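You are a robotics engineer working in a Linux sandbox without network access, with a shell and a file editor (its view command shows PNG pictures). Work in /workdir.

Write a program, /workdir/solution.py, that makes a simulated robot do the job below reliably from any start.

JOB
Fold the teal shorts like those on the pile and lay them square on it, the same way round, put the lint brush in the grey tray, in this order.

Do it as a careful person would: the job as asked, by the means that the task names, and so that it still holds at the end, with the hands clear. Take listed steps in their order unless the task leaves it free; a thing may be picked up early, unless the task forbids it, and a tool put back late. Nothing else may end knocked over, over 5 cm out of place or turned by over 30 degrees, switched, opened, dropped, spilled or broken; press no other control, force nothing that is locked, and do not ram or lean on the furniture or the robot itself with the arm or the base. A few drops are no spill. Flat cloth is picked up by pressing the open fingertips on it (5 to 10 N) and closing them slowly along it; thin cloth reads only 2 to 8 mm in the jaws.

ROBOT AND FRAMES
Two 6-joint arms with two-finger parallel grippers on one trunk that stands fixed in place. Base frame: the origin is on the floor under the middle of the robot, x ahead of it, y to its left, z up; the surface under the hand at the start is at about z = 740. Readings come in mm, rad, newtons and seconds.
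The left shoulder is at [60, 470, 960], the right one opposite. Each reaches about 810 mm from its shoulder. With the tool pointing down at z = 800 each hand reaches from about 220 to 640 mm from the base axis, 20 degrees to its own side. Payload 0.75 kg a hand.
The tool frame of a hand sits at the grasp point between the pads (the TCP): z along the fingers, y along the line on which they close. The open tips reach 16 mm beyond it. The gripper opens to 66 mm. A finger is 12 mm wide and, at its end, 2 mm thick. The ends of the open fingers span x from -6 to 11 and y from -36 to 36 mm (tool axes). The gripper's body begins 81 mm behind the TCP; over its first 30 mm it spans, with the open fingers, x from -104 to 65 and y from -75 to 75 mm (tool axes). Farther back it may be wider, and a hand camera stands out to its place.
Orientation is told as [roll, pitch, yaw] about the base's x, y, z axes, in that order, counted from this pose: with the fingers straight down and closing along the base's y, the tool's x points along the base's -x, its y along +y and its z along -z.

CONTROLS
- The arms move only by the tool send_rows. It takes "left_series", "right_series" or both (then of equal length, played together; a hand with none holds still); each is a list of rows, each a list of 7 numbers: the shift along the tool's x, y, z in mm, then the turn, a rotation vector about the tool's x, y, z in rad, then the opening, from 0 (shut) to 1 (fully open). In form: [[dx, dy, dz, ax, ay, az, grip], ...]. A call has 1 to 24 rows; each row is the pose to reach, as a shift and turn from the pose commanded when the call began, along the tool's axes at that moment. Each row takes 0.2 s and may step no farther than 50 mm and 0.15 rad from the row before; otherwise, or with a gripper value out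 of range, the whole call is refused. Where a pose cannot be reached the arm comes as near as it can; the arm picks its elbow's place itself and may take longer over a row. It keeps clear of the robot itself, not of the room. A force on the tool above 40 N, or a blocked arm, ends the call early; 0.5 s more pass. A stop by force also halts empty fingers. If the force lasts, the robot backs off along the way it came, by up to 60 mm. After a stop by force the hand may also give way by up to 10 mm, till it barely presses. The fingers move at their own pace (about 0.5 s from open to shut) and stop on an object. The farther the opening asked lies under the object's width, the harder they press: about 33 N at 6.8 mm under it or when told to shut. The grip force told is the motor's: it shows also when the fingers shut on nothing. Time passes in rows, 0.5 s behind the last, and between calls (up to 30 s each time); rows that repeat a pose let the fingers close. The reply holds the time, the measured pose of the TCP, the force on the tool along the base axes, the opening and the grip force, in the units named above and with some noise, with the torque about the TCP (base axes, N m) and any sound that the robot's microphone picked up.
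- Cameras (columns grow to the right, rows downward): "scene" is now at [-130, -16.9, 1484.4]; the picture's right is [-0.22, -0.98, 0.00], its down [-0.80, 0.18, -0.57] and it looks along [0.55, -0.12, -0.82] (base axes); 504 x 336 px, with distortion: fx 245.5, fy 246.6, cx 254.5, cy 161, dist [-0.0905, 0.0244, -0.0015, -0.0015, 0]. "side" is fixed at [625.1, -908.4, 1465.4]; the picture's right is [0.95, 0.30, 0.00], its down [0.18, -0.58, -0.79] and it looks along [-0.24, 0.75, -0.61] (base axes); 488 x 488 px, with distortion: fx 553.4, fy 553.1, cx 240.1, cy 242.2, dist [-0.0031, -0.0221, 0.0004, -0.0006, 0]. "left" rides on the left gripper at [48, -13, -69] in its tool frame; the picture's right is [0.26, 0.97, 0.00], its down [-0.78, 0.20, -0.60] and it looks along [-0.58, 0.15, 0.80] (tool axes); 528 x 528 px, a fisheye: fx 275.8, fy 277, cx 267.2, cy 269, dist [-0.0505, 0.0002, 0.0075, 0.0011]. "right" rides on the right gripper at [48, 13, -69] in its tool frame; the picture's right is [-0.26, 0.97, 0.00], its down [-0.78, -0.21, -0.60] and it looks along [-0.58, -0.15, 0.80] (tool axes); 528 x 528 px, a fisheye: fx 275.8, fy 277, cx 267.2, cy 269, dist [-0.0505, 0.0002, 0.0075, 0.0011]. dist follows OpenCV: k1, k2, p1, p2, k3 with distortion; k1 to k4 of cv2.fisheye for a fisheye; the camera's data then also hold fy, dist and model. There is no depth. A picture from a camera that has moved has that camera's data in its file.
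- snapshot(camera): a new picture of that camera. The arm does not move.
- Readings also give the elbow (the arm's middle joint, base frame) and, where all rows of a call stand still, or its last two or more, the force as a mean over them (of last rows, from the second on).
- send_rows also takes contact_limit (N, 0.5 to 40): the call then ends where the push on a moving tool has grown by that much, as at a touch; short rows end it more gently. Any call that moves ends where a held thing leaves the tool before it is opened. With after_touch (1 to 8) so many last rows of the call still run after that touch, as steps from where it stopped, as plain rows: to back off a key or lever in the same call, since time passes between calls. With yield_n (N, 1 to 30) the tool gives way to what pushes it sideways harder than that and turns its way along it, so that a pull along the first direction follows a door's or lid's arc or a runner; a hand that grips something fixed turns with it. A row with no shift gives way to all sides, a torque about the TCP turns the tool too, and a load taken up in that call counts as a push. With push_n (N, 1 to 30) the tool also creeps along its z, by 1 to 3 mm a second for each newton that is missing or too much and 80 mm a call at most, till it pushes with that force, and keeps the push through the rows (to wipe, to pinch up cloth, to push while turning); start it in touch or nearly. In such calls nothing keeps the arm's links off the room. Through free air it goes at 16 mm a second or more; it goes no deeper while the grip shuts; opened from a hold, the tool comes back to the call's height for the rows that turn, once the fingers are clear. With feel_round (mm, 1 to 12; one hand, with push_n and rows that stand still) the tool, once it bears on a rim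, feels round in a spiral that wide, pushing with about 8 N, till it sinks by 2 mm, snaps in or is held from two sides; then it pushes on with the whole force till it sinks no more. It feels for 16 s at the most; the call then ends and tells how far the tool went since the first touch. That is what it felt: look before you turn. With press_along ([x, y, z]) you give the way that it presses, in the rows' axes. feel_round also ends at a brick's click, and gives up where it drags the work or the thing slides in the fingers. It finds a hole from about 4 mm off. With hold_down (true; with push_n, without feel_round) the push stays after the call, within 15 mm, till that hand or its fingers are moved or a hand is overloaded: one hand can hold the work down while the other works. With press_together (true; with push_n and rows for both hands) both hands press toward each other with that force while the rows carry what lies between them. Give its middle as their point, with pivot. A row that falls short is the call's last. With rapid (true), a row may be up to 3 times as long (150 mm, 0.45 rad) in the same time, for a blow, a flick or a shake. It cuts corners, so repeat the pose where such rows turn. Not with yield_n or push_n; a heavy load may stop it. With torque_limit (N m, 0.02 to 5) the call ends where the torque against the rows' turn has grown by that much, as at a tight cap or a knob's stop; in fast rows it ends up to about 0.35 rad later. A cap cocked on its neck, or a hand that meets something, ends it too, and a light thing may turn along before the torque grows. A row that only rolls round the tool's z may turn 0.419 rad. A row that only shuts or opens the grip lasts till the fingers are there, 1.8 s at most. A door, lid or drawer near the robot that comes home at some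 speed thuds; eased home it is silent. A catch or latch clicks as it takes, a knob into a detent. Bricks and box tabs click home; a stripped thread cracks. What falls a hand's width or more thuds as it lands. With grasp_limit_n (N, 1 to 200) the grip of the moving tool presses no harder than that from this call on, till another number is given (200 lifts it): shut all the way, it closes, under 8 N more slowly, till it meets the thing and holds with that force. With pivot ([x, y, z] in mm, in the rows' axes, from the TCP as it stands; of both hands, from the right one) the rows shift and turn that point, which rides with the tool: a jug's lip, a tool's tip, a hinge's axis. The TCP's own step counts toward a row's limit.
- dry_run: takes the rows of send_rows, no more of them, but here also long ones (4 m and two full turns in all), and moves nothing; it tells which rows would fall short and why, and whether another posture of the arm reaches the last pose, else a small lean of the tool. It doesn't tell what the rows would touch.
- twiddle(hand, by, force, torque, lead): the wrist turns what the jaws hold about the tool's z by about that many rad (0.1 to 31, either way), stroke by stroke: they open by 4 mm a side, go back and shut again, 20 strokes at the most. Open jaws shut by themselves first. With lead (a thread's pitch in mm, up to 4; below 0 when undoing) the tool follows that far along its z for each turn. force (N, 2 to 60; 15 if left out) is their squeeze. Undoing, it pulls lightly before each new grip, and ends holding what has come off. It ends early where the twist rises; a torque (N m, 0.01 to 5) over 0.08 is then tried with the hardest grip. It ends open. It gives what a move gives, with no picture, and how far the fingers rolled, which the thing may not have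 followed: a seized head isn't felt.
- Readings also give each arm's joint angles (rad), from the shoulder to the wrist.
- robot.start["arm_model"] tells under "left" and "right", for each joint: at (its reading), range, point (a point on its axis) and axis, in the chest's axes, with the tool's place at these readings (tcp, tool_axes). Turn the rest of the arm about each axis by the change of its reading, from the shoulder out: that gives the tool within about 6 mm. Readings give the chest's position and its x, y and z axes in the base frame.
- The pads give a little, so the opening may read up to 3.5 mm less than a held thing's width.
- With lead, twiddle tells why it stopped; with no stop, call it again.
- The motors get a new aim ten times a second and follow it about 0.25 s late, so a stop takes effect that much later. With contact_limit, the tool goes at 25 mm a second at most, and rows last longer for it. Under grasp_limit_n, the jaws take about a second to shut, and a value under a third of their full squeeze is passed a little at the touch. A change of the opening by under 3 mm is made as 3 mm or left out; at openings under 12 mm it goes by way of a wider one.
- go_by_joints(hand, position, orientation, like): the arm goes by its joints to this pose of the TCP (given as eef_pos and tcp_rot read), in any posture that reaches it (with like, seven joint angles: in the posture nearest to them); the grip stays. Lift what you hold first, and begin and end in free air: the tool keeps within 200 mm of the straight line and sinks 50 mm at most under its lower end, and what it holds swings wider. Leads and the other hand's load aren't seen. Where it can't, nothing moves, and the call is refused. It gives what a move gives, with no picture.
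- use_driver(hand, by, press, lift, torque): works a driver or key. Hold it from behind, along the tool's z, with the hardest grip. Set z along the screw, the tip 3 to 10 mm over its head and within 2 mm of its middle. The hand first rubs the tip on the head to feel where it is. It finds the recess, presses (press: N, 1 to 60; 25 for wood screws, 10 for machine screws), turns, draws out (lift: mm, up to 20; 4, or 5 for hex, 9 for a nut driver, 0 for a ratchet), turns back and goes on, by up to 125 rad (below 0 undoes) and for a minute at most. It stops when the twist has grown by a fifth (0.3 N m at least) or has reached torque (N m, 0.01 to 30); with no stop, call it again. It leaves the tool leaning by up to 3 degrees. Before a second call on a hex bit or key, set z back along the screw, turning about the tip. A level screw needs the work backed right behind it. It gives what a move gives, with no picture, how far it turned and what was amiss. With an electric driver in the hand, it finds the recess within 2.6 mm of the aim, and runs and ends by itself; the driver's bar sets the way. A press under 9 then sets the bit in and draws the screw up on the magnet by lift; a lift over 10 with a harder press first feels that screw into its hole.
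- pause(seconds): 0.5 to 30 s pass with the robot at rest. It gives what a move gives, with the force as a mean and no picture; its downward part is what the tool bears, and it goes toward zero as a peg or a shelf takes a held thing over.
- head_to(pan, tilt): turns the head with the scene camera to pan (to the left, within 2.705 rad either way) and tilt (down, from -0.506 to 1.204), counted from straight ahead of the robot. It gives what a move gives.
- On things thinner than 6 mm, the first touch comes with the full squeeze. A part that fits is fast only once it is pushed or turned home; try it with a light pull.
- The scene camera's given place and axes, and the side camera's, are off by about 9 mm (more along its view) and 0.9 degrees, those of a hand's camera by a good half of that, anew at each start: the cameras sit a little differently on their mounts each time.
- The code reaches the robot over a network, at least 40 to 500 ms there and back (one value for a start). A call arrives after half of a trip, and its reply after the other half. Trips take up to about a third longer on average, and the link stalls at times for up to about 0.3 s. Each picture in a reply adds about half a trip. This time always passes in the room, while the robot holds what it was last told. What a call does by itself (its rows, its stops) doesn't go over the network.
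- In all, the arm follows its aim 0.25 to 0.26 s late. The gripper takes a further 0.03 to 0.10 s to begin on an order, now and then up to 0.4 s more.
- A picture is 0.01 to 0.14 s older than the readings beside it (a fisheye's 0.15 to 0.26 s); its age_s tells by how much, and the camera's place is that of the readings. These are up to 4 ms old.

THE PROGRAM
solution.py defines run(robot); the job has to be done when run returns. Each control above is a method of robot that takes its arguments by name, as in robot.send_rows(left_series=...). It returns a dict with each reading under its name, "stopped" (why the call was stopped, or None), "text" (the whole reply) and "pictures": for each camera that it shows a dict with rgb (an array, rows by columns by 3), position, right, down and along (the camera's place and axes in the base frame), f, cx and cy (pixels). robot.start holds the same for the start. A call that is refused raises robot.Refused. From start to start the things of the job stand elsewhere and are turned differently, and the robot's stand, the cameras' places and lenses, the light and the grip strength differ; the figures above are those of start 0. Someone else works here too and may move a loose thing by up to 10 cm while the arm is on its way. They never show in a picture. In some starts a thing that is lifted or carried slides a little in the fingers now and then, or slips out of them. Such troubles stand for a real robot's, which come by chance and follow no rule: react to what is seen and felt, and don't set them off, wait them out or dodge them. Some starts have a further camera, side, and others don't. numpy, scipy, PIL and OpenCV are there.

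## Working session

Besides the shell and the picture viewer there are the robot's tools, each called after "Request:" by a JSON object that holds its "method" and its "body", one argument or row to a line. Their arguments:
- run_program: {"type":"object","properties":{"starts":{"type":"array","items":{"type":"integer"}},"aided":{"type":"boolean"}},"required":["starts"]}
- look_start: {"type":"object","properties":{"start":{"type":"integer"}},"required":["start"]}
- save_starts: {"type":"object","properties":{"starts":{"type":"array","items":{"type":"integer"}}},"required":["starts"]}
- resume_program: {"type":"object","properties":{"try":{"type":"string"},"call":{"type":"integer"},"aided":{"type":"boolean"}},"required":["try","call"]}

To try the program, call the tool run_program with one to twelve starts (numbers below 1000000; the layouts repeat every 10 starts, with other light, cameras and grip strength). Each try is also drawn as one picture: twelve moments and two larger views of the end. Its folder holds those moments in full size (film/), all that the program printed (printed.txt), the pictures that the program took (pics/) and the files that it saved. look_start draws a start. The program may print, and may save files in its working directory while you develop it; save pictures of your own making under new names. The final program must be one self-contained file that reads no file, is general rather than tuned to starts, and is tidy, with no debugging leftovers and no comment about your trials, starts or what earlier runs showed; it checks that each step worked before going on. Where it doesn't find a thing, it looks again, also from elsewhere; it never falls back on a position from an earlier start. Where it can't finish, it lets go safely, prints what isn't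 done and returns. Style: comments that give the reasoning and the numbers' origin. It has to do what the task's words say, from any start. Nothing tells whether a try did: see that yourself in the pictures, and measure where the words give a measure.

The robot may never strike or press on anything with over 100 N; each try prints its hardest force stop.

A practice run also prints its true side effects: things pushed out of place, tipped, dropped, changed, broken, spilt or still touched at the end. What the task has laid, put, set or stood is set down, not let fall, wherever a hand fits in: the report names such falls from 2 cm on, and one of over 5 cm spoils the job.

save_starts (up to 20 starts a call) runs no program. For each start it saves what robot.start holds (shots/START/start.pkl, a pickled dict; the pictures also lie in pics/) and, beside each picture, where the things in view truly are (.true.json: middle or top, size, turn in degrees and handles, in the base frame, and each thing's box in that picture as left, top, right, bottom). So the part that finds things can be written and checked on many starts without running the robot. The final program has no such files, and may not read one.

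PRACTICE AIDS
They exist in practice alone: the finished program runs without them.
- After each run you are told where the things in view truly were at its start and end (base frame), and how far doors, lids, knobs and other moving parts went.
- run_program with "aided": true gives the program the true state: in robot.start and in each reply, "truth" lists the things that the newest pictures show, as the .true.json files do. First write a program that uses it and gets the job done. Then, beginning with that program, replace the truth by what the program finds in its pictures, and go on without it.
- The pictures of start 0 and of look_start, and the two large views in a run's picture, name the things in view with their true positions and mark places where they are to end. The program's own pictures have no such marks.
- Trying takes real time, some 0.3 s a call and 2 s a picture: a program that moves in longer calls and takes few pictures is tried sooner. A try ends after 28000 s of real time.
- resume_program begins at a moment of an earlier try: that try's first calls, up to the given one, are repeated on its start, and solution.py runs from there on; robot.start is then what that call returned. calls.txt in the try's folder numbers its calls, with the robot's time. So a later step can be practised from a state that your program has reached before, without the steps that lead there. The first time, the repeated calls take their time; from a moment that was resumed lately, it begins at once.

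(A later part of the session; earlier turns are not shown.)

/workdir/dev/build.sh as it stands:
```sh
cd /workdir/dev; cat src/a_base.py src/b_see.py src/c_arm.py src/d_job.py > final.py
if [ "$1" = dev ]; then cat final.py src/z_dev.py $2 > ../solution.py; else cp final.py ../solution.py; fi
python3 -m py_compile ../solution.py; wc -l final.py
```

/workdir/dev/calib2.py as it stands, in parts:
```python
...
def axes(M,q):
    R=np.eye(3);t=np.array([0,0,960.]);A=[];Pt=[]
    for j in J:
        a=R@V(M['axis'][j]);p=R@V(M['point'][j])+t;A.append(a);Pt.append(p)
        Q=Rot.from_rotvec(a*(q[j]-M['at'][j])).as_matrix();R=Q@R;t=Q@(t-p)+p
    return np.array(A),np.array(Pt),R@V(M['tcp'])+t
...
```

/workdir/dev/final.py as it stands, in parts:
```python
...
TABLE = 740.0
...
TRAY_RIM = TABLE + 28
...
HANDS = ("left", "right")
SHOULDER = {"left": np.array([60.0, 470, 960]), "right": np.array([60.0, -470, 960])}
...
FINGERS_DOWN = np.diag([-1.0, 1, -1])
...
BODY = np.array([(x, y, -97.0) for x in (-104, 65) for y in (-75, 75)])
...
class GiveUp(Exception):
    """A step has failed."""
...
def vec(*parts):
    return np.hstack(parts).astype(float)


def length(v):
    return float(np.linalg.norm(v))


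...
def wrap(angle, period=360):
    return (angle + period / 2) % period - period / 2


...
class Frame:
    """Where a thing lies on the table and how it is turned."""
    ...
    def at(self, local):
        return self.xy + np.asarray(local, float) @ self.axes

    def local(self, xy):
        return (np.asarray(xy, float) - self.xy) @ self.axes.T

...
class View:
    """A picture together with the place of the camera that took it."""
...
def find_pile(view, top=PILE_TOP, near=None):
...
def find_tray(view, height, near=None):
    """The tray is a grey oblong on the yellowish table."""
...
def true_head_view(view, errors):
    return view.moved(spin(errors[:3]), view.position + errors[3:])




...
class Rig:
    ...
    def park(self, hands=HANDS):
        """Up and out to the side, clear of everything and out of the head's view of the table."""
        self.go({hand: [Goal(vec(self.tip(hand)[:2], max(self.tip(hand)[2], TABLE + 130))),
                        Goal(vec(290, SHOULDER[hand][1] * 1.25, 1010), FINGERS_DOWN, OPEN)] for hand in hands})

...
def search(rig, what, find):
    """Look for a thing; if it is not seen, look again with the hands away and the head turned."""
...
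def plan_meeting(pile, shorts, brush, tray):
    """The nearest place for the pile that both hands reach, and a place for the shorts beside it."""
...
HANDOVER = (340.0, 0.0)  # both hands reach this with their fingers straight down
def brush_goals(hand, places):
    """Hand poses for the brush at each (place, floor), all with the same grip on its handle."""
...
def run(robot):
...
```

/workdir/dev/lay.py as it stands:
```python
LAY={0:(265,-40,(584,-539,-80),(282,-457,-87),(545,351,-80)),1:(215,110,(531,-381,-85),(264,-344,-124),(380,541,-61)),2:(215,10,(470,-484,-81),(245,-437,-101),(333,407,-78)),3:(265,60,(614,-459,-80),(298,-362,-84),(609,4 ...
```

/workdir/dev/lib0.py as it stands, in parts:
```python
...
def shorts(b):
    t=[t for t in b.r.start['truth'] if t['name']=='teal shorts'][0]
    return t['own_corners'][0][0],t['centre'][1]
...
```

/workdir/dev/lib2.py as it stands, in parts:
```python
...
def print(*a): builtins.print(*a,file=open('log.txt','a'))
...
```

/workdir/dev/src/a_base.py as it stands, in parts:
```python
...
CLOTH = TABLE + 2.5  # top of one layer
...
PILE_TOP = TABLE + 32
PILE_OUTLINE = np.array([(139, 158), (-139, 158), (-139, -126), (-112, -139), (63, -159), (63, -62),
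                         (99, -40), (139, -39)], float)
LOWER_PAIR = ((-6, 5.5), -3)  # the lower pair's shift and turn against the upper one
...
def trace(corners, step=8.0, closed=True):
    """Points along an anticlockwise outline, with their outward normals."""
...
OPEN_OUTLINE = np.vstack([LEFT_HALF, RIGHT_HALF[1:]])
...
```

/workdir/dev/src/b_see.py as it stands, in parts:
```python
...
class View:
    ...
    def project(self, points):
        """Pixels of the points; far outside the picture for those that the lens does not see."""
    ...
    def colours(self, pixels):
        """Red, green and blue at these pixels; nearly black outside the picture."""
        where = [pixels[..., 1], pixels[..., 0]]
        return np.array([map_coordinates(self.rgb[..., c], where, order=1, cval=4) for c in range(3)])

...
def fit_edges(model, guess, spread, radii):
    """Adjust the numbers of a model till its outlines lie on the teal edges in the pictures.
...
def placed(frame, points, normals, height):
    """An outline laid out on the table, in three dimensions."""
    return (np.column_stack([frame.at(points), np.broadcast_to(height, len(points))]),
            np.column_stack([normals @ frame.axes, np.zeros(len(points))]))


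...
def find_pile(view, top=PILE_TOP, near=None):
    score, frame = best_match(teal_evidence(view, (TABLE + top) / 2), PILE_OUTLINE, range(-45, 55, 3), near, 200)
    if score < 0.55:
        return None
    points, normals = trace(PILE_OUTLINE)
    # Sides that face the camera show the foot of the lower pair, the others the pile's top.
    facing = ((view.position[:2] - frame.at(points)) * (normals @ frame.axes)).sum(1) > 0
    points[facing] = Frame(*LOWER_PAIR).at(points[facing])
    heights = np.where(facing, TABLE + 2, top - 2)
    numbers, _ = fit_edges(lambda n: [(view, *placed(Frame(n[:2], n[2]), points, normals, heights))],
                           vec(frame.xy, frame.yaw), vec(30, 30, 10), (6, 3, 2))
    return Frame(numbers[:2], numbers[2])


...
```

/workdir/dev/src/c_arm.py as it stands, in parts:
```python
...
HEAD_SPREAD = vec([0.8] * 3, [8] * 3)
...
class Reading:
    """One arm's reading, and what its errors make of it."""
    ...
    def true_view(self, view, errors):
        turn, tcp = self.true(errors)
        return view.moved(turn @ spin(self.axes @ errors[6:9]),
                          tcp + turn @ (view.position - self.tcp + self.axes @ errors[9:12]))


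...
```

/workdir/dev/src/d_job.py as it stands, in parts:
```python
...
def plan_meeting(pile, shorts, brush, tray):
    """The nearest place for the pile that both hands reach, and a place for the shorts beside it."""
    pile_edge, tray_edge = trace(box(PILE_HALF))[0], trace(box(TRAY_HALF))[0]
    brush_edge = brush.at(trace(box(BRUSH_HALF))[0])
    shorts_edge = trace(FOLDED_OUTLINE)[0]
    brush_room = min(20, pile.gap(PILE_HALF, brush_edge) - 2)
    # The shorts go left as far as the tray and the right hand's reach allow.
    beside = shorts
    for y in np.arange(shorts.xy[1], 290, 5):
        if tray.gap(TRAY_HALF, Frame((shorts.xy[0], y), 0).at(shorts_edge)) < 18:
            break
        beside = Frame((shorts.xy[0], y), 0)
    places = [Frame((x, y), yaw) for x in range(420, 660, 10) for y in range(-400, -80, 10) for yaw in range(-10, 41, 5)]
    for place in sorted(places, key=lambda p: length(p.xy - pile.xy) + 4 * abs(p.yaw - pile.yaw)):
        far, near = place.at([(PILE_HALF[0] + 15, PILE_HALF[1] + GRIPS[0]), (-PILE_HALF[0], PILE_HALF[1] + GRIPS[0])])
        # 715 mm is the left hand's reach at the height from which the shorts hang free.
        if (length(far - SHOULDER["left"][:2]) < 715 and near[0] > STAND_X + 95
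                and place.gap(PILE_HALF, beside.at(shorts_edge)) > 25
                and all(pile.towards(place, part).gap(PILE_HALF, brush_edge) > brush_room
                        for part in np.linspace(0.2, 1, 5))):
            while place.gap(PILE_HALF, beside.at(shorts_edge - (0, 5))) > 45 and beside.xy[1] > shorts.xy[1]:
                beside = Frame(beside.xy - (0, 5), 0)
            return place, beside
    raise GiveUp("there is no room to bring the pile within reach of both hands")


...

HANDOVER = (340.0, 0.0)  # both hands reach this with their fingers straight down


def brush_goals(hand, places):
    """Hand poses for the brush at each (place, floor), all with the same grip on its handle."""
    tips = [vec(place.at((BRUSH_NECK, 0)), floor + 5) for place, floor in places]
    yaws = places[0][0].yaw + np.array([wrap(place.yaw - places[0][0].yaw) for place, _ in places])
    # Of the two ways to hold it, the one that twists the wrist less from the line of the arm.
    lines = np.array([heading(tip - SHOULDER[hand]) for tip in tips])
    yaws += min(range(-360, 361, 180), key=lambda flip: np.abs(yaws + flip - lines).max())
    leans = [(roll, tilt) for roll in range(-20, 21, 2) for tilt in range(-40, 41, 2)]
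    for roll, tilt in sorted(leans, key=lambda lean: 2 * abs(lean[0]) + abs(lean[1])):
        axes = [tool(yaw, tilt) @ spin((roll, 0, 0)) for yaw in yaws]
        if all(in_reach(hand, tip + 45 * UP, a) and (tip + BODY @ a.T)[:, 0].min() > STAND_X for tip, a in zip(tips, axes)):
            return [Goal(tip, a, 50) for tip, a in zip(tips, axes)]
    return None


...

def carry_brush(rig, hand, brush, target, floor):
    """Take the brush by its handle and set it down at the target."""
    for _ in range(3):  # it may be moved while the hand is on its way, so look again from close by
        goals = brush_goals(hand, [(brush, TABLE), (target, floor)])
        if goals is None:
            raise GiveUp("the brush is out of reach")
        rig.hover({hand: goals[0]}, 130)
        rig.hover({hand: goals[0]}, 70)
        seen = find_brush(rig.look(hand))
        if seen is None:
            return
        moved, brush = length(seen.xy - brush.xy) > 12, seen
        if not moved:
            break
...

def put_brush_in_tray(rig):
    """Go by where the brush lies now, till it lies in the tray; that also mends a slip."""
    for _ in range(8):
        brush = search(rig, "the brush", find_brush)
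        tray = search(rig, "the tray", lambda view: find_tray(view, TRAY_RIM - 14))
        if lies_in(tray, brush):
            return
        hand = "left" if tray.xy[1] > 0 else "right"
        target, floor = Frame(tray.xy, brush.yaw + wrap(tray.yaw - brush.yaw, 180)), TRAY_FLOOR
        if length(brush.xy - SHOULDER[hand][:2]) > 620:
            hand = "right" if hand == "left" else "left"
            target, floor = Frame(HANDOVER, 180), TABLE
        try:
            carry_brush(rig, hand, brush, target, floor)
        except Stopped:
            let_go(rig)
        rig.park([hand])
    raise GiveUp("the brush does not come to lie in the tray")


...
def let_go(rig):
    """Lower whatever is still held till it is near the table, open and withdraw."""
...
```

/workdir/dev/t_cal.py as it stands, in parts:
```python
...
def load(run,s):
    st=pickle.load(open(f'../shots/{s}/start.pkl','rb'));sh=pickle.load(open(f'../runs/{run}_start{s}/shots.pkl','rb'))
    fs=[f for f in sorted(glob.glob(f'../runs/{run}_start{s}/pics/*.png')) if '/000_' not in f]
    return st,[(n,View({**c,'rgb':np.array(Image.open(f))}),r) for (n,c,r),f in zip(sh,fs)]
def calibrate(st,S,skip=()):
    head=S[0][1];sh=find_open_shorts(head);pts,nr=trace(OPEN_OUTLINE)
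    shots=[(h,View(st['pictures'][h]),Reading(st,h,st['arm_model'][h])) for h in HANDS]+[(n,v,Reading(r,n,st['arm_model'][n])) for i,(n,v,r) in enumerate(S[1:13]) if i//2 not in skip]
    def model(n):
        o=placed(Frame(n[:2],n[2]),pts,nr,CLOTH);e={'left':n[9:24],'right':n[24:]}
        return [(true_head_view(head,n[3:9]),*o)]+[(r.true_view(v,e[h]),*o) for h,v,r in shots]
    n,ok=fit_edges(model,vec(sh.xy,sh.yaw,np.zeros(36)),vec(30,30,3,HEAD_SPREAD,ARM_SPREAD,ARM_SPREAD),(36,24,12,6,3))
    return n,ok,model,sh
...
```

```bash
cd /workdir/dev; cat > t4.py <<'E'
import pickle,glob,time,json
from PIL import Image
exec(open('final.py').read())
np.set_printoptions(precision=1,suppress=True,linewidth=200)
from lay import LAY
f=lambda x:f'({x.xy[0]:.0f},{x.xy[1]:.0f},{x.yaw:.0f})'
for s,(xh,y0,p,b,t) in LAY.items():
    P=Frame(p[:2],p[2]+90);B=Frame(b[:2],b[2]);T=Frame(t[:2],t[2]+90);t0=time.time()
    sh=Frame((xh+480-(50 if s==0 else 20 if s in(2,9) else 8),y0+(80 if s==0 else 25 if s in(2,9) else 8)),0)
    try: m,be=plan_meeting(P,sh,B,T);print(s,f(P),'->',f(m),f(sh),'->',f(be),'%.1fs'%(time.time()-t0),end=' ')
    except GiveUp as e: print(s,e,end=' ')
    H=Frame(HANDOVER,180)
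    for g in(brush_goals('right',[(B,740),(H,740)]),brush_goals('left',[(H,740),(Frame(T.xy,180+wrap(T.yaw-180,180)),744)])):
        print([np.degrees(Rotation.from_matrix(x.axes@FINGERS_DOWN).as_euler('xyz')).round().tolist() for x in g],end=' ')
    print()
E
python3 t4.py
cat > mock.py <<'E'
import pickle,sys
exec(open('final.py').read())
from lay import LAY
class Mock:
    def __init__(s,k):
        s.start=pickle.load(open(f'../shots/{k}/start.pkl','rb'));s.r={a:b for a,b in s.start.items()};s.n=0;s.t=0
    def head_to(s,**k): return dict(s.r)
    def pause(s,**k): return dict(s.r)
    def snapshot(s,camera): return s.start
    def send_rows(s,**k):
        s.n+=1
        for h in HANDS:
            rows=k.get(h+'_series')
            if not rows: continue
            rows=np.array(rows);assert len(rows)<=24
            d=np.diff(np.vstack([np.zeros(7),rows]),axis=0);assert np.linalg.norm(d[:,:3],axis=1).max()<=50,d
            rs=Rotation.from_rotvec(np.vstack([np.zeros(3),rows[:,3:6]]));assert (rs[:-1].inv()*rs[1:]).magnitude().max()<.15
            R=Rotation.from_euler('xyz',s.r[h+'_tcp_rot']).as_matrix()@FINGERS_DOWN
            for row in rows:
                p=vec(s.r[h+'_eef_pos'])+R@row[:3];Q=R@Rotation.from_rotvec(row[3:6]).as_matrix();tip=p+16*Q[:,2]
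                w=length(tip-216*Q[:,2]-SHOULDER[h]);x=(tip+BODY@Q.T)[:,0].min();z=(tip+BODY@Q.T)[:,2].min()
                if w>598 or x<168 or z<755: BAD[sys._getframe(3).f_code.co_name+'/'+sys._getframe(4).f_code.co_name+h[0]]=(int(w),int(x),int(z))
            s.r[h+'_eef_pos']=p;s.r[h+'_tcp_rot']=Rotation.from_matrix(Q@FINGERS_DOWN).as_euler('xyz');s.r[h+'_width']=max(18 if W.get('b') else 2,66*rows[-1,6]);s.r[h+'_finger_force']=20
        s.t+=.2*len(rows)+.8
        return dict(s.r)
for k,(xh,y0,p,b,t) in LAY.items():
    BAD={};W=dict(sh=Frame((xh+480,y0),0),p=Frame(p[:2],p[2]+90),B=Frame(b[:2],b[2]))
    calibrate=lambda rig:W['sh']
    def find_shorts(*a):
        W['sh']=Frame(W['sh'].xy+((-45,80) if k==0 else (-15,25)),0);return W['sh']
    fit_right_half=lambda v,g,r:g;fit_fold=lambda v,s:vec(5,3);find_folded_shorts=lambda v:(W['sh'],vec(0,0));find_pile=lambda *a,**k:W['p']
    find_brush=lambda v:W['B'];find_tray=lambda *a:Frame(t[:2],t[2]+90)
    if k==0: _d,_c=drag,carry_brush
    def drag(rig,h,th,ta,*a): _d(rig,h,th,ta,*a);W['sh' if h=='left' else 'p']=ta
    def carry_brush(rig,h,b,t,f): W['b']=1;_c(rig,h,b,t,f);W['B']=t
    m=Mock(k);run(m);print(k,m.n,int(m.t),BAD)
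E
python3 mock.py
```

```text
0 (584,-539,10) -> (450,-230,20) (695,40,0) -> (695,260,0) 0.1s [[0.0, 0.0, 93.0], [0.0, 0.0, 0.0]] [[0.0, 0.0, 0.0], [0.0, 0.0, 10.0]] 
1 (531,-381,5) -> (480,-200,20) (687,118,0) -> (687,288,0) 0.1s [[0.0, 18.0, 56.0], [0.0, 18.0, 0.0]] [[0.0, 0.0, 0.0], [0.0, 0.0, 29.0]] 
2 (470,-484,9) -> (430,-200,10) (675,35,0) -> (675,285,0) 0.1s [[10.0, 0.0, 79.0], [10.0, 0.0, 0.0]] [[0.0, 0.0, 0.0], [0.0, 0.0, 12.0]] 
3 (614,-459,10) -> (470,-210,20) (737,68,0) -> (737,288,0) 0.1s [[0.0, 0.0, 96.0], [0.0, 0.0, 0.0]] [[0.0, 0.0, 0.0], [0.0, 0.0, 33.0]] 
4 (569,-413,10) -> (450,-230,20) (687,118,0) -> (687,273,0) 0.1s [[0.0, 0.0, 90.0], [0.0, 0.0, 0.0]] [[0.0, 0.0, 0.0], [0.0, 0.0, 0.0]] 
5 (638,-439,12) -> (530,-220,35) (737,68,0) -> (737,288,0) 0.1s [[0.0, 0.0, 52.0], [0.0, 0.0, 0.0]] [[0.0, 0.0, 0.0], [0.0, 0.0, 30.0]] 
6 (500,-438,-5) -> (430,-200,10) (687,68,0) -> (687,288,0) 0.1s [[2.0, 0.0, 94.0], [2.0, 0.0, 0.0]] [[0.0, 0.0, 0.0], [0.0, 0.0, 22.0]] 
7 there is no room to bring the pile within reach of both hands [[0.0, 0.0, 68.0], [0.0, 0.0, 0.0]] [[0.0, 0.0, 0.0], [0.0, 0.0, -14.0]] 
8 (577,-376,-9) -> (440,-190,10) (687,118,0) -> (687,288,0) 0.1s [[0.0, 0.0, 111.0], [0.0, 0.0, 0.0]] [[0.0, 0.0, 0.0], [0.0, 0.0, -26.0]] 
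9 (572,-498,12) -> (450,-230,20) (675,35,0) -> (675,270,0) 0.1s [[0.0, 0.0, 103.0], [0.0, 0.0, 0.0]] [[0.0, 0.0, 0.0], [0.0, 0.0, 0.0]] Traceback (most recent call last):
  File "/workdir/dev/mock.py", line 36, in <module>
    m=Mock(k);run(m);print(k,m.n,int(m.t),BAD)
              ~~~^^^
  File "<string>", line 970, in run
  File "<string>", line 951, in fold_and_stack
  File "<string>", line 718, in fold_lengthwise
  File "<string>", line 665, in take_hem_corner
  File "<string>", line 638, in pinch
  File "<string>", line 545, in hover
  File "<string>", line 511, in go
  File "<string>", line 525, in send
  File "/workdir/dev/mock.py", line 24, in send_rows
    s.t+=.2*len(rows)+.8
            ~~~^^^^^^
TypeError: object of type 'NoneType' has no len()
```

```bash
cd /workdir/dev; sed -i 's/np.arange(shorts.xy\[1\], 290, 5)/np.arange(shorts.xy[1], 350, 5)/' src/d_job.py; sh build.sh dev; sed -i 's/s.t+=.2\*len(rows)+.8/s.t+=.2*len(k.get("left_series") or k["right_series"])+.8/' mock.py; python3 t4.py | cut -c1-70; python3 mock.py
```

```text
978 final.py
0 (584,-539,10) -> (450,-230,20) (695,40,0) -> (695,260,0) 0.1s [[0.0,
1 (531,-381,5) -> (480,-200,20) (687,118,0) -> (687,293,0) 0.1s [[0.0,
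2 (470,-484,9) -> (430,-200,10) (675,35,0) -> (675,295,0) 0.1s [[10.0,
3 (614,-459,10) -> (460,-170,10) (737,68,0) -> (737,323,0) 0.1s [[0.0,
4 (569,-413,10) -> (450,-230,20) (687,118,0) -> (687,273,0) 0.1s [[0.0
5 (638,-439,12) -> (530,-220,35) (737,68,0) -> (737,313,0) 0.1s [[0.0,
6 (500,-438,-5) -> (430,-200,10) (687,68,0) -> (687,298,0) 0.1s [[2.0,
7 there is no room to bring the pile within reach of both hands [[0.0,
8 (577,-376,-9) -> (440,-190,10) (687,118,0) -> (687,308,0) 0.1s [[0.0
9 (572,-498,12) -> (450,-230,20) (675,35,0) -> (675,270,0) 0.1s [[0.0,
0 89 188 {'fold_lengthwise/fold_and_stackl': (563, 152, 859), 'carry/fold_lengthwisel': (583, 152, 769), 'park/fold_lengthwisel': (441, 167, 918), 'shift/lay_on_pilel': (538, 158, 899), 'park/lay_on_pilel': (317, 166, 1011)}
1 85 174 {'fold_lengthwise/fold_and_stackl': (558, 155, 904), 'carry/fold_lengthwisel': (569, 155, 814), 'park/fold_lengthwisel': (468, 167, 943)}
2 90 184 {'fold_lengthwise/fold_and_stackl': (567, 136, 871), 'carry/fold_lengthwisel': (584, 136, 781), 'park/fold_lengthwisel': (394, 164, 952), 'shift/lay_on_pilel': (480, 162, 891), 'park/lay_on_pilel': (296, 164, 1019)}
3 88 186 {}
4 86 177 {'fold_lengthwise/fold_and_stackl': (558, 155, 904), 'carry/fold_lengthwisel': (569, 155, 814), 'park/fold_lengthwisel': (468, 167, 943), 'shift/lay_on_pilel': (538, 158, 899), 'park/lay_on_pilel': (317, 166, 1011)}
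5 89 184 {}
6 88 182 {'fold_lengthwise/fold_and_stackl': (569, 151, 880), 'carry/fold_lengthwisel': (584, 151, 790), 'park/fold_lengthwisel': (450, 166, 934), 'shift/lay_on_pilel': (480, 162, 891), 'park/lay_on_pilel': (296, 164, 1019)}
Not done: the shorts are not on the pile (there is no room to bring the pile within reach of both hands).
7 50 93 {'park/fold_and_stackr': (603, 288, 1115)}
8 85 178 {'fold_lengthwise/fold_and_stackl': (558, 155, 904), 'carry/fold_lengthwisel': (569, 155, 814), 'park/fold_lengthwisel': (468, 167, 943), 'park/lay_on_pilel': (304, 164, 1008)}
9 90 186 {'fold_lengthwise/fold_and_stackl': (563, 134, 860), 'carry/fold_lengthwisel': (583, 134, 770), 'park/fold_lengthwisel': (388, 163, 945), 'shift/lay_on_pilel': (538, 158, 899), 'park/lay_on_pilel': (317, 166, 1011)}
```

```bash
cd /workdir/dev; python3 - <<'E'
p='src/d_job.py';s=open(p).read()
s=s.replace("np.arange(shorts.xy[1], 350, 5)","np.arange(shorts.xy[1], 300, 5)").replace("range(-10, 41, 5)","range(-10, 31, 5)")
s=s.replace('''    raise GiveUp("there is no room to bring the pile within reach of both hands")
''','''    return None
''')
s=s.replace('''HANDOVER = (340.0, 0.0)  # both hands reach this with their fingers straight down
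''','''HANDOVER = Frame((340, 0), 180)  # both hands reach this with their fingers straight down
ASIDE = Frame((290, -540), -90)  # in front of the right arm, out of the pile's way
''')
s=s.replace("target, floor = Frame(HANDOVER, 180), TABLE","target, floor = HANDOVER, TABLE")
s=s.replace('''        try:
            carry_brush(rig, hand, brush, target, floor)
        except Stopped:
            let_go(rig)
        rig.park([hand])
''','''        move_brush(rig, hand, brush, target, floor)
''')
s=s.replace('''def put_brush_in_tray(rig):''','''def move_brush(rig, hand, brush, target, floor):
    """One attempt; the caller looks at what came of it."""
    try:
        carry_brush(rig, hand, brush, target, floor)
    except Stopped:
        let_go(rig)
    rig.park([hand])


def put_brush_in_tray(rig):''')
s=s.replace('''    brush = search(rig, "the brush", find_brush)
    tray = search(rig, "the tray", lambda view: find_tray(view, TRAY_RIM - 14))
    meeting, beside = plan_meeting(home, shorts, brush, tray)
''','''    tray = search(rig, "the tray", lambda view: find_tray(view, TRAY_RIM - 14))
    for _ in range(4):
        brush = search(rig, "the brush", find_brush)
        plan = plan_meeting(home, shorts, brush, tray)
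        if plan:
            break
        move_brush(rig, "right", brush, ASIDE, TABLE)
    else:
        raise GiveUp("there is no room to bring the pile within reach of both hands")
    meeting, beside = plan
''')
open(p,'w').write(s)
E
sh build.sh dev; python3 mock.py | cut -c1-40
cat > t5.py <<'E'
import pickle,glob,time
from PIL import Image
exec(open('final.py').read())
np.set_printoptions(precision=1,suppress=True,linewidth=200)
from lay import LAY
_,cal=pickle.load(open('res.pkl','rb'))
f=lambda x:x and f'({x.xy[0]:.0f},{x.xy[1]:.0f},{x.yaw:.1f})'
for s in range(12):
    sh=pickle.load(open(f'../runs/011_start{s}/shots.pkl','rb'));fs=[f for f in sorted(glob.glob(f'../runs/011_start{s}/pics/*.png')) if '/000_' not in f]
    v=View({**sh[0][1],'rgb':np.array(Image.open(fs[0]))});xh,y0,p,br,tr=LAY[s%10]
    if s not in cal: continue
    n=cal[s];v=true_head_view(v,n[3:9]);T=Frame((xh+480,y0),0);E=Frame(n[:2],n[2]);fix=lambda F:vec(T.at(E.local(F.xy)),F.yaw-E.yaw)
    print(s,fix(find_pile(v,near=(550,-450)))-vec(p[:2],p[2]+90),fix(find_brush(v))-br,fix(find_tray(v,754))-vec(tr[:2],tr[2]+90))
E
sed -i "s/find_open_shorts(head)/find_shorts(head,OPEN_OUTLINE)/" t_cal.py; python3 t_cal.py | cut -c1-250
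```

```text
991 final.py
0 89 188 {'fold_lengthwise/fold_and_stac
1 85 174 {'fold_lengthwise/fold_and_stac
2 90 184 {'fold_lengthwise/fold_and_stac
3 87 183 {}
4 86 177 {'fold_lengthwise/fold_and_stac
5 99 204 {'shift/lay_on_pilel': (538, 15
6 88 182 {'fold_lengthwise/fold_and_stac
7 99 205 {'park/fold_and_stackr': (603, 
8 85 177 {'fold_lengthwise/fold_and_stac
9 90 186 {'fold_lengthwise/fold_and_stac
0 2s shorts [1.4 6.  0.3] [279, 161, 150, 149, 186, 207, 222, 150, 158, 108, 67, 181, 105, 61, 139] pile [ 7.3 -5.6 -0.1] brush [0.2 0.7 0.2] tray [ 2.7  0.1 -1.3]
1 2s shorts [-5.2 -7.8 -0.4] [208, 149, 210, 137, 200, 176, 196, 111, 149, 101, 64, 190, 69, 70, 142] pile [ 7.7 16.3 -0.8] brush [2.6 1.8 1.2] tray [ 1.2 -5.4  1.4]
2 2s shorts [8.5 3.9 0.3] [208, 197, 202, 150, 172, 182, 187, 124, 142, 95, 59, 174, 77, 44, 155] pile [ 7.6 -4.5 -0.8] brush [1.8 3.4 1.3] tray [12.3  0.8  2.7]
3 2s shorts [-2.   9.8  0.6] [279, 209, 218, 147, 176, 137, 208, 135, 169, 77, 100, 65, 101, 57, 142] pile [ 7.8 -7.2 -0. ] brush [0.6 0.7 1.6] tray [7.1 4.5 2.4]
4 2s shorts [ 3.5 -8.7 -0.5] [206, 201, 165, 147, 178, 182, 209, 10, 152, 82, 57, 184, 93, 22, 136] pile [10.7 21.  -0.7] brush [9.5 3.4 2.5] tray [ 6.7 -4.4  0.5]
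5 2s shorts [11.9 -2.8 -0.1] [279, 200, 224, 141, 157, 137, 210, 144, 157, 125, 70, 67, 114, 10, 148] pile [10.2 -7.3  0.4] brush [-0.1 -1.6  1.7] tray [-1.7  0.5  0.1]
6 2s shorts [6.  4.9 0.2] [210, 178, 206, 136, 184, 151, 189, 114, 134, 102, 68, 103, 95, 64, 156] pile [ 5.   7.8 -4.6] brush [0.6 0.9 0.8] tray [2.7 3.7 1.8]
7 2s shorts [7.2 3.5 0.2] [279, 160, 222, 149, 174, 209, 196, 151, 150, 106, 75, 140, 114, 52, 149] pile [ 2.1  9.4 -4.6] brush [-1.6 -0.9  0.8] tray [ 1.7 -7.2  1.8]
8 2s shorts [ 1.  -0.4 -0. ] [207, 208, 230, 139, 177, 185, 207, 113, 147, 86, 56, 161, 84, 62, 140] pile [ 8.1  5.2 -3.2] brush [3.5 3.7 1. ] tray [ 5.8 -2.7 -1. ]
9 2s shorts [-1.4 -2.7 -0.3] [207, 175, 166, 158, 170, 167, 184, 53, 134, 67, 77, 144, 80, 50, 151] pile [ 6.8 -2.9  0. ] brush [0.8 7.3 1.2] tray [10.1  0.2  0.3]
10 2s shorts [5.6 3.1 0.1] [279, 175, 225, 149, 188, 204, 224, 150, 170, 104, 94, 169, 102, 68, 136] pile [ 7.4 -5.7 -0.3] brush [1.6 4.5 2.4] tray [ 6.2 -0.8 -1.1]
11 2s shorts [-5.3 -3.4 -0.3] [206, 115, 150, 130, 173, 179, 187, 113, 132, 91, 66, 160, 73, 43, 150] pile [ 8.6 14.8 -2.6] brush [4.  0.9 1.1] tray [ 5.1 -3.1  1.3]
```

```bash
cd /workdir/dev; cat > t6.py <<'E'
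from t_cal import *
out=[]
for s,js in((0,(0,6,'side')),(8,(0,6,8))):
    st,S=load('011',s);n,ok,model,sh=calibrate(st,S);xh,y0,p,br,tr=LAY[s%10]
    T=Frame((xh+480,y0),0);E=Frame(n[:2],n[2])
    for j in js:
        if j=='side':
            v=View(st['pictures']['side']);o=placed(E,*trace(OPEN_OUTLINE),CLOTH)
            e,_=fit_edges(lambda e:[(true_head_view(v,e),*o)],np.zeros(6),HEAD_SPREAD,(16,8,4,3));v=true_head_view(v,e)
        else:
            nm,v,r=S[j];v=true_head_view(v,n[3:9]) if j==0 else Reading(r,nm,st['arm_model'][nm]).true_view(v,n[24:])
        B=Frame(p[:2],p[2]+90);g=-np.moveaxis(np.mgrid[-200:200,-200:200],0,-1)
        P=E.at(T.local(B.at(g)));im=v.colours(v.project(np.dstack([P,np.full(P.shape[:2],772)])))
        im=np.ascontiguousarray(np.uint8(np.clip(np.moveaxis(im,0,-1)*1.2,0,255)))
        def draw(o,z,c):
            W=np.column_stack([E.at(T.local(B.at(o))),np.full(len(o),z)]);W=v.position+(W-v.position)*(772-v.position[2])/(z-v.position[2])
            q=200-B.local(T.at(E.local(W[:,:2])));cv2.polylines(im,[np.int32(q[:,::-1]*16)],True,c,1,shift=4)
        draw(PILE_OUTLINE,772,(255,255,0));draw(Frame(*LOWER_PAIR).at(PILE_OUTLINE),741,(255,0,0))
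        out.append(im)
Image.fromarray(np.vstack([np.hstack(out[i:i+3]) for i in(0,3)])).save('m.png')
E
python3 t6.py
```

```text
(no output)
```

View /workdir/dev/m.png

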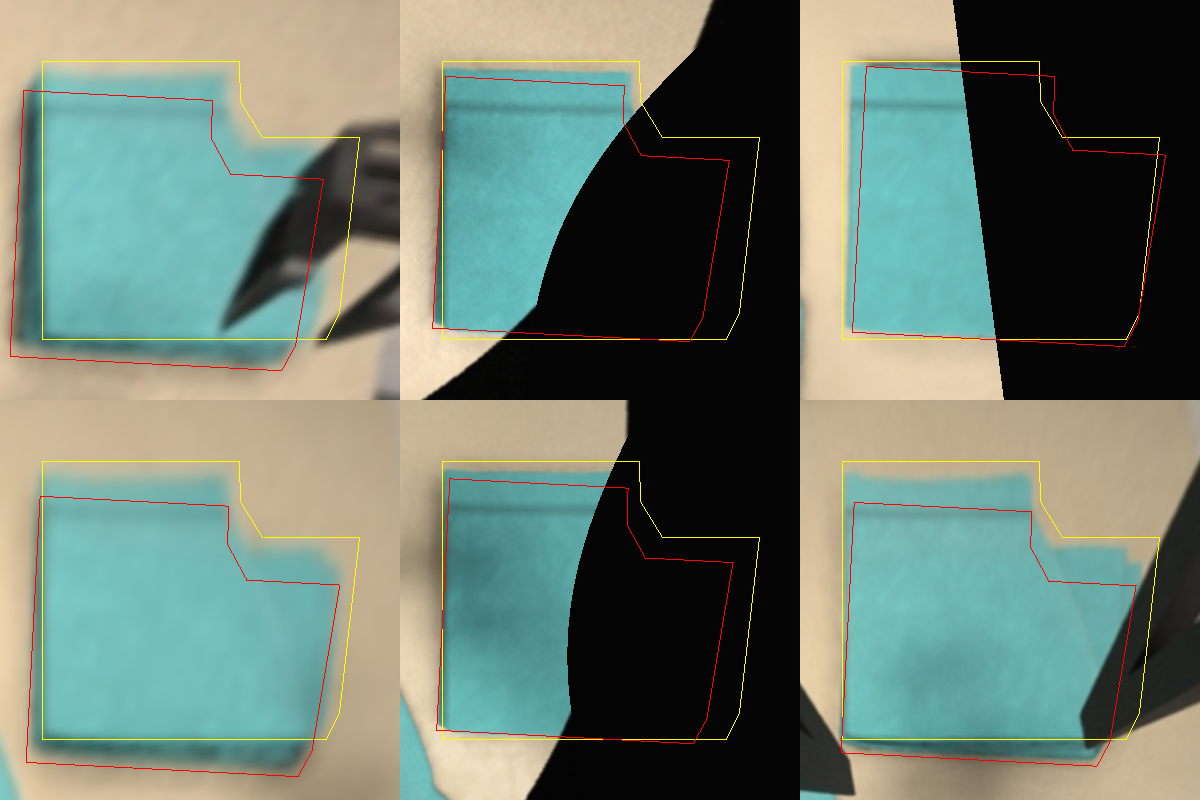

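```bash
cd /workdir/dev; cat > t7.py <<'E'
from t_cal import *
V=[]
for s in range(12):
    st,S=load('011',s);n,ok,model,sh=calibrate(st,S);xh,y0,p,br,tr=LAY[s%10]
    T=Frame((xh+480,y0),0);E=Frame(n[:2],n[2]);B=Frame(E.at(T.local(p[:2])),p[2]+90+E.yaw)
    vs=[true_head_view(S[0][1],n[3:9]),true_head_view(View(st['pictures']['scene']),n[3:9])]+[Reading(S[j][2],'right',st['arm_model']['right']).true_view(S[j][1],n[24:]) for j in(2,6,8)]
    if 'side' in st['pictures']:
        v=View(st['pictures']['side']);o=placed(E,*trace(OPEN_OUTLINE),CLOTH)
        e,_=fit_edges(lambda e:[(true_head_view(v,e),*o)],np.zeros(6),HEAD_SPREAD,(16,8,4,3));vs.append(true_head_view(v,e))
    V+=[(v,B) for v in vs]
def shape(q):
    far,left,near,right,wx,wy,hx,r2,nx=q[:9]
    return np.array([(far,left),(near,left),(near,r2),(hx,right),(hx,wy-23),(nx,wy),(far,wy)])
q0=vec(133,153,-133,-152,0,-34,57,-125,92,770,742)
P0=shape(q0);cnt=[max(1,int(length(b-a)/8)) for a,b in zip(P0,np.roll(P0,-1,0))];_,N=trace(P0)
def model(q):
    C=shape(q);P=np.vstack([a+(b-a)*((np.arange(c)+.5)/c)[:,None] for a,b,c in zip(C,np.roll(C,-1,0),cnt)]);o=[]
    for v,B in V:
        fac=((v.position[:2]-B.at(P0.mean(0)*0+trace(P0)[0]))*(N@B.axes)).sum(1)>0
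        Q=P.copy();Q[fac]=Frame(*LOWER_PAIR).at(P[fac]);o.append((v,*placed(B,Q,N,np.where(fac,q[10],q[9]))))
    return o
q,ok=fit_edges(model,q0,np.full(11,15.),(5,3,2));print(q,shape(q),sum(k.sum() for k in ok))
pickle.dump([(v,B.xy,B.yaw) for v,B in V[:0]],open('/dev/null','wb'))
E
python3 t7.py
```

```text
[ 135.8  157.2 -136.3 -147.1    0.   -34.6   62.7 -124.2   95.1  763.1  749.2] [[ 135.8  157.2]
 [-136.3  157.2]
 [-136.3 -124.2]
 [  62.7 -147.1]
 [  62.7  -57.6]
 [  95.1  -34.6]
 [ 135.8  -34.6]] 6418
```

```bash
cd /workdir/dev; python3 - <<'E'
p='src/a_base.py';s=open(p).read()
s=s.replace('''[(139, 158), (-139, 158), (-139, -126), (-112, -139), (63, -159), (63, -62),
                         (99, -40), (139, -39)], float)''','''[(136, 157), (-136, 157), (-136, -124), (63, -147), (63, -58), (95, -35), (136, -35)], float)''')
open(p,'w').write(s)
p='src/b_see.py';s=open(p).read()
s=s.replace("np.where(facing, TABLE + 2, top - 2)","np.where(facing, TABLE + 9, top - 9)  # the edges are rounded")
open(p,'w').write(s)
E
sh build.sh dev; python3 t_cal.py | sed 's/\[[0-9, ]*\] pile/pile/'
```

```text
990 final.py
0 2s shorts [1.4 6.  0.3] pile [-0.3 -0.8 -0.1] brush [0.2 0.7 0.2] tray [ 2.7  0.1 -1.3]
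1 2s shorts [-5.2 -7.8 -0.4] pile [1.3 0.5 0.1] brush [2.6 1.8 1.2] tray [ 1.2 -5.4  1.4]
2 2s shorts [8.5 3.9 0.3] pile [-0.2  0.6 -0.7] brush [1.8 3.4 1.3] tray [12.3  0.8  2.7]
3 2s shorts [-2.   9.8  0.6] pile [ 0.1 -2.3  0.2] brush [0.6 0.7 1.6] tray [7.1 4.5 2.4]
4 2s shorts [ 3.5 -8.7 -0.5] pile [4.6 2.4 0.3] brush [9.5 3.4 2.5] tray [ 6.7 -4.4  0.5]
5 2s shorts [11.9 -2.8 -0.1] pile [ 2.3 -3.4  0.3] brush [-0.1 -1.6  1.7] tray [-1.7  0.5  0.1]
6 2s shorts [6.  4.9 0.2] pile [-1.  -1.9 -0.2] brush [0.6 0.9 0.8] tray [2.7 3.7 1.8]
7 2s shorts [7.2 3.5 0.2] pile [-2.  -1.9  0.4] brush [-1.6 -0.9  0.8] tray [ 1.7 -7.2  1.8]
8 2s shorts [ 1.  -0.4 -0. ] pile [-1.  -0.7  0.6] brush [3.5 3.7 1. ] tray [ 5.8 -2.7 -1. ]
9 2s shorts [-1.4 -2.7 -0.3] pile [-3.5  1.9  0.2] brush [0.8 7.3 1.2] tray [10.1  0.2  0.3]
10 2s shorts [5.6 3.1 0.1] pile [ 0.  -0.4 -0.3] brush [1.6 4.5 2.4] tray [ 6.2 -0.8 -1.1]
11 2s shorts [-5.3 -3.4 -0.3] pile [2.1 0.9 0.1] brush [4.  0.9 1.1] tray [ 5.1 -3.1  1.3]
```

Request:
{"method": "run_program", "body": {
  "starts": [0,1,2,3,4,5,6,7,8,9],
  "aided": true
}}

```text
start 0: the program ran to its end; ended at 322 s after 215 calls; force stops 0; side effects: spare pile was pushed out of place; picture: runs/014_start0/film.png
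truly, at the start (base frame, mm): teal shorts middle [503.0, -40.0, 743.0], its own corners (two of the hem, then the upper outer ends) [[265.0, 277.0, 746.0], [265.0, -357.0, 746.0], [744.0, -239.0, 747.0], [744.0, 154.0, 751.0]], the middle of its top edge [745.0, -40.0, 742.0], 100% lying open; lint brush middle [282.0, -457.0, 751.0], turned -87.0 degrees; spare tray top [545.0, 351.0, 744.0], turned -80.0 degrees; grey tray middle [545.0, 351.0, 754.0], turned -80.0 degrees
truly, at the end (base frame, mm): teal shorts middle [465.0, -264.0, 783.0], its own corners (two of the hem, then the upper outer ends) [[533.0, -361.0, 773.0], [549.0, -383.0, 753.0], [616.0, -306.0, 741.0], [622.0, -354.0, 743.0]], the middle of its top edge [613.0, -168.0, 777.0], 29% lying open; lint brush middle [554.0, 355.0, 755.0], turned -171.0 degrees; spare tray top [544.0, 353.0, 744.0], turned -81.0 degrees; flow valve middle [60.0, 740.0, 761.0], turned 0.0 degrees; valve block middle [60.0, 740.0, 747.0], turned 0.0 degrees; flow valve middle [10.0, 740.0, 761.0], turned 0.0 degrees; red cartridge middle [120.0, 890.0, 781.0], turned 0.0 degrees; grey tray middle [544.0, 353.0, 754.0], turned -81.0 degrees; blue cartridge middle [70.0, 890.0, 781.0], turned 0.0 degrees
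Not done: the shorts are not on the pile (cannot see the pile).
Not done: the brush is not in the tray (cannot see the brush).

start 1: the program ran to its end; ended at 367 s after 205 calls; force stops 1, the hardest at 40 N; side effects: spare pile was pushed out of place; picture: runs/014_start1/film.png
truly, at the start (base frame, mm): teal shorts middle [453.0, 110.0, 743.0], its own corners (two of the hem, then the upper outer ends) [[215.0, 427.0, 746.0], [215.0, -207.0, 746.0], [695.0, -88.0, 747.0], [694.0, 305.0, 751.0]], the middle of its top edge [695.0, 110.0, 742.0], 100% lying open; lint brush middle [264.0, -344.0, 751.0], turned -124.0 degrees; spare tray top [380.0, 541.0, 744.0], turned -61.0 degrees; grey tray middle [380.0, 541.0, 754.0], turned -61.0 degrees
truly, at the end (base frame, mm): teal shorts middle [496.0, -151.0, 782.0], its own corners (two of the hem, then the upper outer ends) [[553.0, -309.0, 773.0], [482.0, 8.0, 741.0], [656.0, -58.0, 741.0], [635.0, -325.0, 749.0]], the middle of its top edge [634.0, -131.0, 763.0], 40% lying open; lint brush middle [394.0, 553.0, 767.0], turned -141.0 degrees; spare tray top [373.0, 568.0, 744.0], turned -58.0 degrees; grey tray middle [373.0, 568.0, 754.0], turned -58.0 degrees
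Not done: the shorts are not on the pile (cannot see the pile).
Not done: the brush is not in the tray (cannot see the brush).

start 2: the program ran to its end; ended at 374 s after 238 calls; force stops 0; side effects: spare pile was pushed out of place; picture: runs/014_start2/film.png
truly, at the start (base frame, mm): teal shorts middle [453.0, 10.0, 743.0], its own corners (two of the hem, then the upper outer ends) [[215.0, 327.0, 746.0], [215.0, -307.0, 746.0], [695.0, -188.0, 747.0], [694.0, 205.0, 751.0]], the middle of its top edge [695.0, 10.0, 742.0], 100% lying open; lint brush middle [245.0, -437.0, 751.0], turned -101.0 degrees; spare tray top [333.0, 407.0, 744.0], turned -78.0 degrees; grey tray middle [333.0, 407.0, 754.0], turned -78.0 degrees
truly, at the end (base frame, mm): teal shorts middle [471.0, -481.0, 762.0], its own corners (two of the hem, then the upper outer ends) [[481.0, -384.0, 778.0], [524.0, -487.0, 741.0], [589.0, -443.0, 741.0], [585.0, -582.0, 745.0]], the middle of its top edge [590.0, -407.0, 752.0], 19% lying open; lint brush middle [367.0, 390.0, 767.0], turned -168.0 degrees; spare tray top [333.0, 407.0, 744.0], turned -78.0 degrees; grey tray middle [333.0, 407.0, 754.0], turned -78.0 degrees; flow valve middle [60.0, 790.0, 761.0], turned 0.0 degrees; flow valve middle [10.0, 790.0, 761.0], turned 0.0 degrees; valve block middle [10.0, 790.0, 747.0], turned 0.0 degrees
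Not done: the shorts are not on the pile (cannot see the pile).

start 3: the program ran to its end; ended at 224 s after 179 calls; force stops 0; side effects: spare pile was pushed out of place; picture: runs/014_start3/film.png
truly, at the start (base frame, mm): teal shorts middle [503.0, 60.0, 743.0], its own corners (two of the hem, then the upper outer ends) [[265.0, 377.0, 746.0], [265.0, -257.0, 746.0], [745.0, -138.0, 747.0], [744.0, 255.0, 751.0]], the middle of its top edge [745.0, 60.0, 742.0], 100% lying open; lint brush middle [298.0, -362.0, 751.0], turned -84.0 degrees; spare tray top [609.0, 457.0, 744.0], turned -57.0 degrees
truly, at the end (base frame, mm): teal shorts middle [487.0, -95.0, 779.0], its own corners (two of the hem, then the upper outer ends) [[487.0, -333.0, 774.0], [485.0, 40.0, 741.0], [636.0, 37.0, 742.0], [606.0, -227.0, 784.0]], the middle of its top edge [599.0, -126.0, 811.0], 34% lying open; lint brush middle [620.0, 465.0, 755.0], turned -145.0 degrees; spare tray top [609.0, 457.0, 744.0], turned -57.0 degrees; grey tray middle [609.0, 457.0, 754.0], turned -57.0 degrees; valve block middle [60.0, 840.0, 747.0], turned 0.0 degrees
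Not done: the shorts are not on the pile (cannot see the pile).
Not done: the brush is not in the tray (cannot see the brush).

start 4: the program ran to its end; ended at 251 s after 202 calls; force stops 0; side effects: spare pile was pushed out of place; picture: runs/014_start4/film.png
truly, at the start (base frame, mm): teal shorts middle [453.0, 110.0, 743.0], its own corners (two of the hem, then the upper outer ends) [[215.0, 427.0, 746.0], [215.0, -207.0, 746.0], [694.0, -89.0, 747.0], [694.0, 304.0, 751.0]], the middle of its top edge [695.0, 110.0, 742.0], 100% lying open; lint brush middle [282.0, -419.0, 751.0], turned -90.0 degrees; spare tray top [467.0, 529.0, 744.0], turned -90.0 degrees; grey tray middle [467.0, 529.0, 754.0], turned -90.0 degrees
truly, at the end (base frame, mm): teal shorts middle [490.0, -268.0, 777.0], its own corners (two of the hem, then the upper outer ends) [[509.0, -347.0, 773.0], [553.0, -362.0, 741.0], [649.0, -364.0, 741.0], [649.0, -369.0, 757.0]], the middle of its top edge [668.0, -178.0, 753.0], 31% lying open; lint brush middle [462.0, 519.0, 755.0], turned -179.0 degrees; spare tray top [467.0, 529.0, 744.0], turned -90.0 degrees; grey tray middle [467.0, 529.0, 754.0], turned -90.0 degrees
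Not done: the shorts are not on the pile (cannot see the pile).

start 5: the program ran to its end; ended at 284 s after 219 calls; force stops 0; side effects: spare pile was pushed out of place; picture: runs/014_start5/film.png
truly, at the start (base frame, mm): teal shorts middle [503.0, 60.0, 743.0], its own corners (two of the hem, then the upper outer ends) [[265.0, 377.0, 746.0], [265.0, -257.0, 746.0], [744.0, -139.0, 747.0], [744.0, 254.0, 751.0]], the middle of its top edge [745.0, 60.0, 742.0], 100% lying open; lint brush middle [354.0, -441.0, 751.0], turned -128.0 degrees; spare tray top [560.0, 508.0, 744.0], turned -60.0 degrees; grey tray middle [560.0, 508.0, 754.0], turned -60.0 degrees
truly, at the end (base frame, mm): teal shorts middle [464.0, -252.0, 778.0], its own corners (two of the hem, then the upper outer ends) [[491.0, -379.0, 760.0], [528.0, -377.0, 766.0], [590.0, -255.0, 742.0], [641.0, -334.0, 753.0]], the middle of its top edge [628.0, -137.0, 756.0], 31% lying open; lint brush middle [572.0, 508.0, 755.0], turned -151.0 degrees; spare tray top [560.0, 508.0, 744.0], turned -60.0 degrees; flow valve middle [110.0, 840.0, 761.0], turned 0.0 degrees; grey tray middle [560.0, 508.0, 754.0], turned -60.0 degrees; valve block middle [60.0, 840.0, 747.0], turned 0.0 degrees
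Not done: the shorts are not on the pile (cannot see the pile).
Not done: the brush is not in the tray (cannot see the brush).

start 6: the program ran to its end; ended at 304 s after 237 calls; force stops 0; side effects: spare pile was pushed out of place; picture: runs/014_start6/film.png
truly, at the start (base frame, mm): teal shorts middle [453.0, 60.0, 743.0], its own corners (two of the hem, then the upper outer ends) [[215.0, 377.0, 746.0], [215.0, -257.0, 746.0], [694.0, -139.0, 747.0], [694.0, 254.0, 751.0]], the middle of its top edge [695.0, 60.0, 742.0], 100% lying open; lint brush middle [250.0, -435.0, 751.0], turned -86.0 degrees; spare tray top [540.0, 489.0, 744.0], turned -68.0 degrees; grey tray middle [540.0, 489.0, 754.0], turned -68.0 degrees; folded teal shorts middle [500.0, -438.0, 764.0], turned -95.0 degrees
truly, at the end (base frame, mm): teal shorts middle [439.0, -246.0, 783.0], its own corners (two of the hem, then the upper outer ends) [[457.0, -358.0, 762.0], [490.0, -373.0, 747.0], [584.0, -311.0, 741.0], [592.0, -344.0, 742.0]], the middle of its top edge [591.0, -160.0, 787.0], 28% lying open; lint brush middle [546.0, 489.0, 755.0], turned -160.0 degrees; spare tray top [540.0, 489.0, 744.0], turned -68.0 degrees; grey tray middle [540.0, 489.0, 754.0], turned -68.0 degrees; flow valve middle [60.0, 840.0, 761.0], turned 0.0 degrees
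Not done: the shorts are not on the pile (cannot see the pile).
Not done: the brush is not in the tray (cannot see the brush).

start 7: the program ran to its end; ended at 371 s after 263 calls; force stops 0; side effects: spare pile was pushed out of place; picture: runs/014_start7/film.png
truly, at the start (base frame, mm): teal shorts middle [503.0, 110.0, 743.0], its own corners (two of the hem, then the upper outer ends) [[265.0, 427.0, 746.0], [265.0, -207.0, 746.0], [744.0, -89.0, 747.0], [744.0, 304.0, 751.0]], the middle of its top edge [745.0, 110.0, 742.0], 100% lying open; lint brush middle [387.0, -326.0, 751.0], turned -112.0 degrees; spare tray top [441.0, 556.0, 744.0], turned -104.0 degrees; grey tray middle [441.0, 556.0, 754.0], turned -104.0 degrees
truly, at the end (base frame, mm): teal shorts middle [495.0, -90.0, 774.0], its own corners (two of the hem, then the upper outer ends) [[321.0, -135.0, 773.0], [348.0, -206.0, 777.0], [550.0, -261.0, 760.0], [564.0, -279.0, 762.0]], the middle of its top edge [690.0, -136.0, 751.0], 30% lying open; lint brush middle [442.0, 539.0, 755.0], turned 155.0 degrees; spare tray top [440.0, 550.0, 744.0], turned -107.0 degrees; grey tray middle [440.0, 550.0, 754.0], turned -107.0 degrees; flow valve middle [110.0, 890.0, 761.0], turned 0.0 degrees
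Not done: the shorts are not on the pile (cannot see the pile).
Not done: the brush is not in the tray (cannot see the brush).

start 8: the program ran to its end; ended at 321 s after 190 calls; force stops 0; side effects: spare pile was pushed out of place; picture: runs/014_start8/film.png
truly, at the start (base frame, mm): teal shorts middle [453.0, 110.0, 743.0], its own corners (two of the hem, then the upper outer ends) [[215.0, 427.0, 746.0], [215.0, -207.0, 746.0], [695.0, -88.0, 747.0], [694.0, 305.0, 751.0]], the middle of its top edge [695.0, 110.0, 742.0], 100% lying open; lint brush middle [285.0, -400.0, 751.0], turned -69.0 degrees; spare tray top [408.0, 530.0, 744.0], turned -116.0 degrees; grey tray middle [408.0, 530.0, 754.0], turned -116.0 degrees
truly, at the end (base frame, mm): teal shorts middle [441.0, 183.0, 747.0], its own corners (two of the hem, then the upper outer ends) [[200.0, 152.0, 757.0], [201.0, 146.0, 769.0], [672.0, 98.0, 745.0], [676.0, 125.0, 757.0]], the middle of its top edge [678.0, 296.0, 743.0], 42% lying open; lint brush middle [415.0, 517.0, 755.0], turned 148.0 degrees; spare tray top [408.0, 530.0, 744.0], turned -116.0 degrees; grey tray middle [408.0, 530.0, 754.0], turned -116.0 degrees
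Not done: the shorts are not on the pile (stopped in row 1 (left hand): the held thing left the tool; the commanded pose is now the measured one).
Not done: the brush is not in the tray (cannot see the brush).

start 9: the program ran to its end; ended at 260 s after 200 calls; force stops 0; side effects: spare pile was pushed out of place; picture: runs/014_start9/film.png
truly, at the start (base frame, mm): teal shorts middle [453.0, 10.0, 743.0], its own corners (two of the hem, then the upper outer ends) [[215.0, 327.0, 746.0], [215.0, -307.0, 746.0], [694.0, -189.0, 747.0], [694.0, 204.0, 751.0]], the middle of its top edge [695.0, 10.0, 742.0], 100% lying open; lint brush middle [284.0, -496.0, 751.0], turned -77.0 degrees; spare tray top [377.0, 450.0, 744.0], turned -90.0 degrees; grey tray middle [377.0, 450.0, 754.0], turned -90.0 degrees
truly, at the end (base frame, mm): teal shorts middle [468.0, -246.0, 783.0], its own corners (two of the hem, then the upper outer ends) [[521.0, -337.0, 773.0], [560.0, -374.0, 761.0], [600.0, -306.0, 741.0], [612.0, -340.0, 744.0]], the middle of its top edge [613.0, -152.0, 764.0], 28% lying open; lint brush middle [397.0, 454.0, 755.0], turned -180.0 degrees; spare tray top [376.0, 450.0, 744.0], turned -90.0 degrees; grey tray middle [376.0, 450.0, 754.0], turned -90.0 degrees; flow valve middle [60.0, 790.0, 761.0], turned 0.0 degrees; flow valve middle [10.0, 790.0, 761.0], turned 0.0 degrees; valve block middle [10.0, 790.0, 747.0], turned 0.0 degrees
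Not done: the shorts are not on the pile (cannot see the pile).
```

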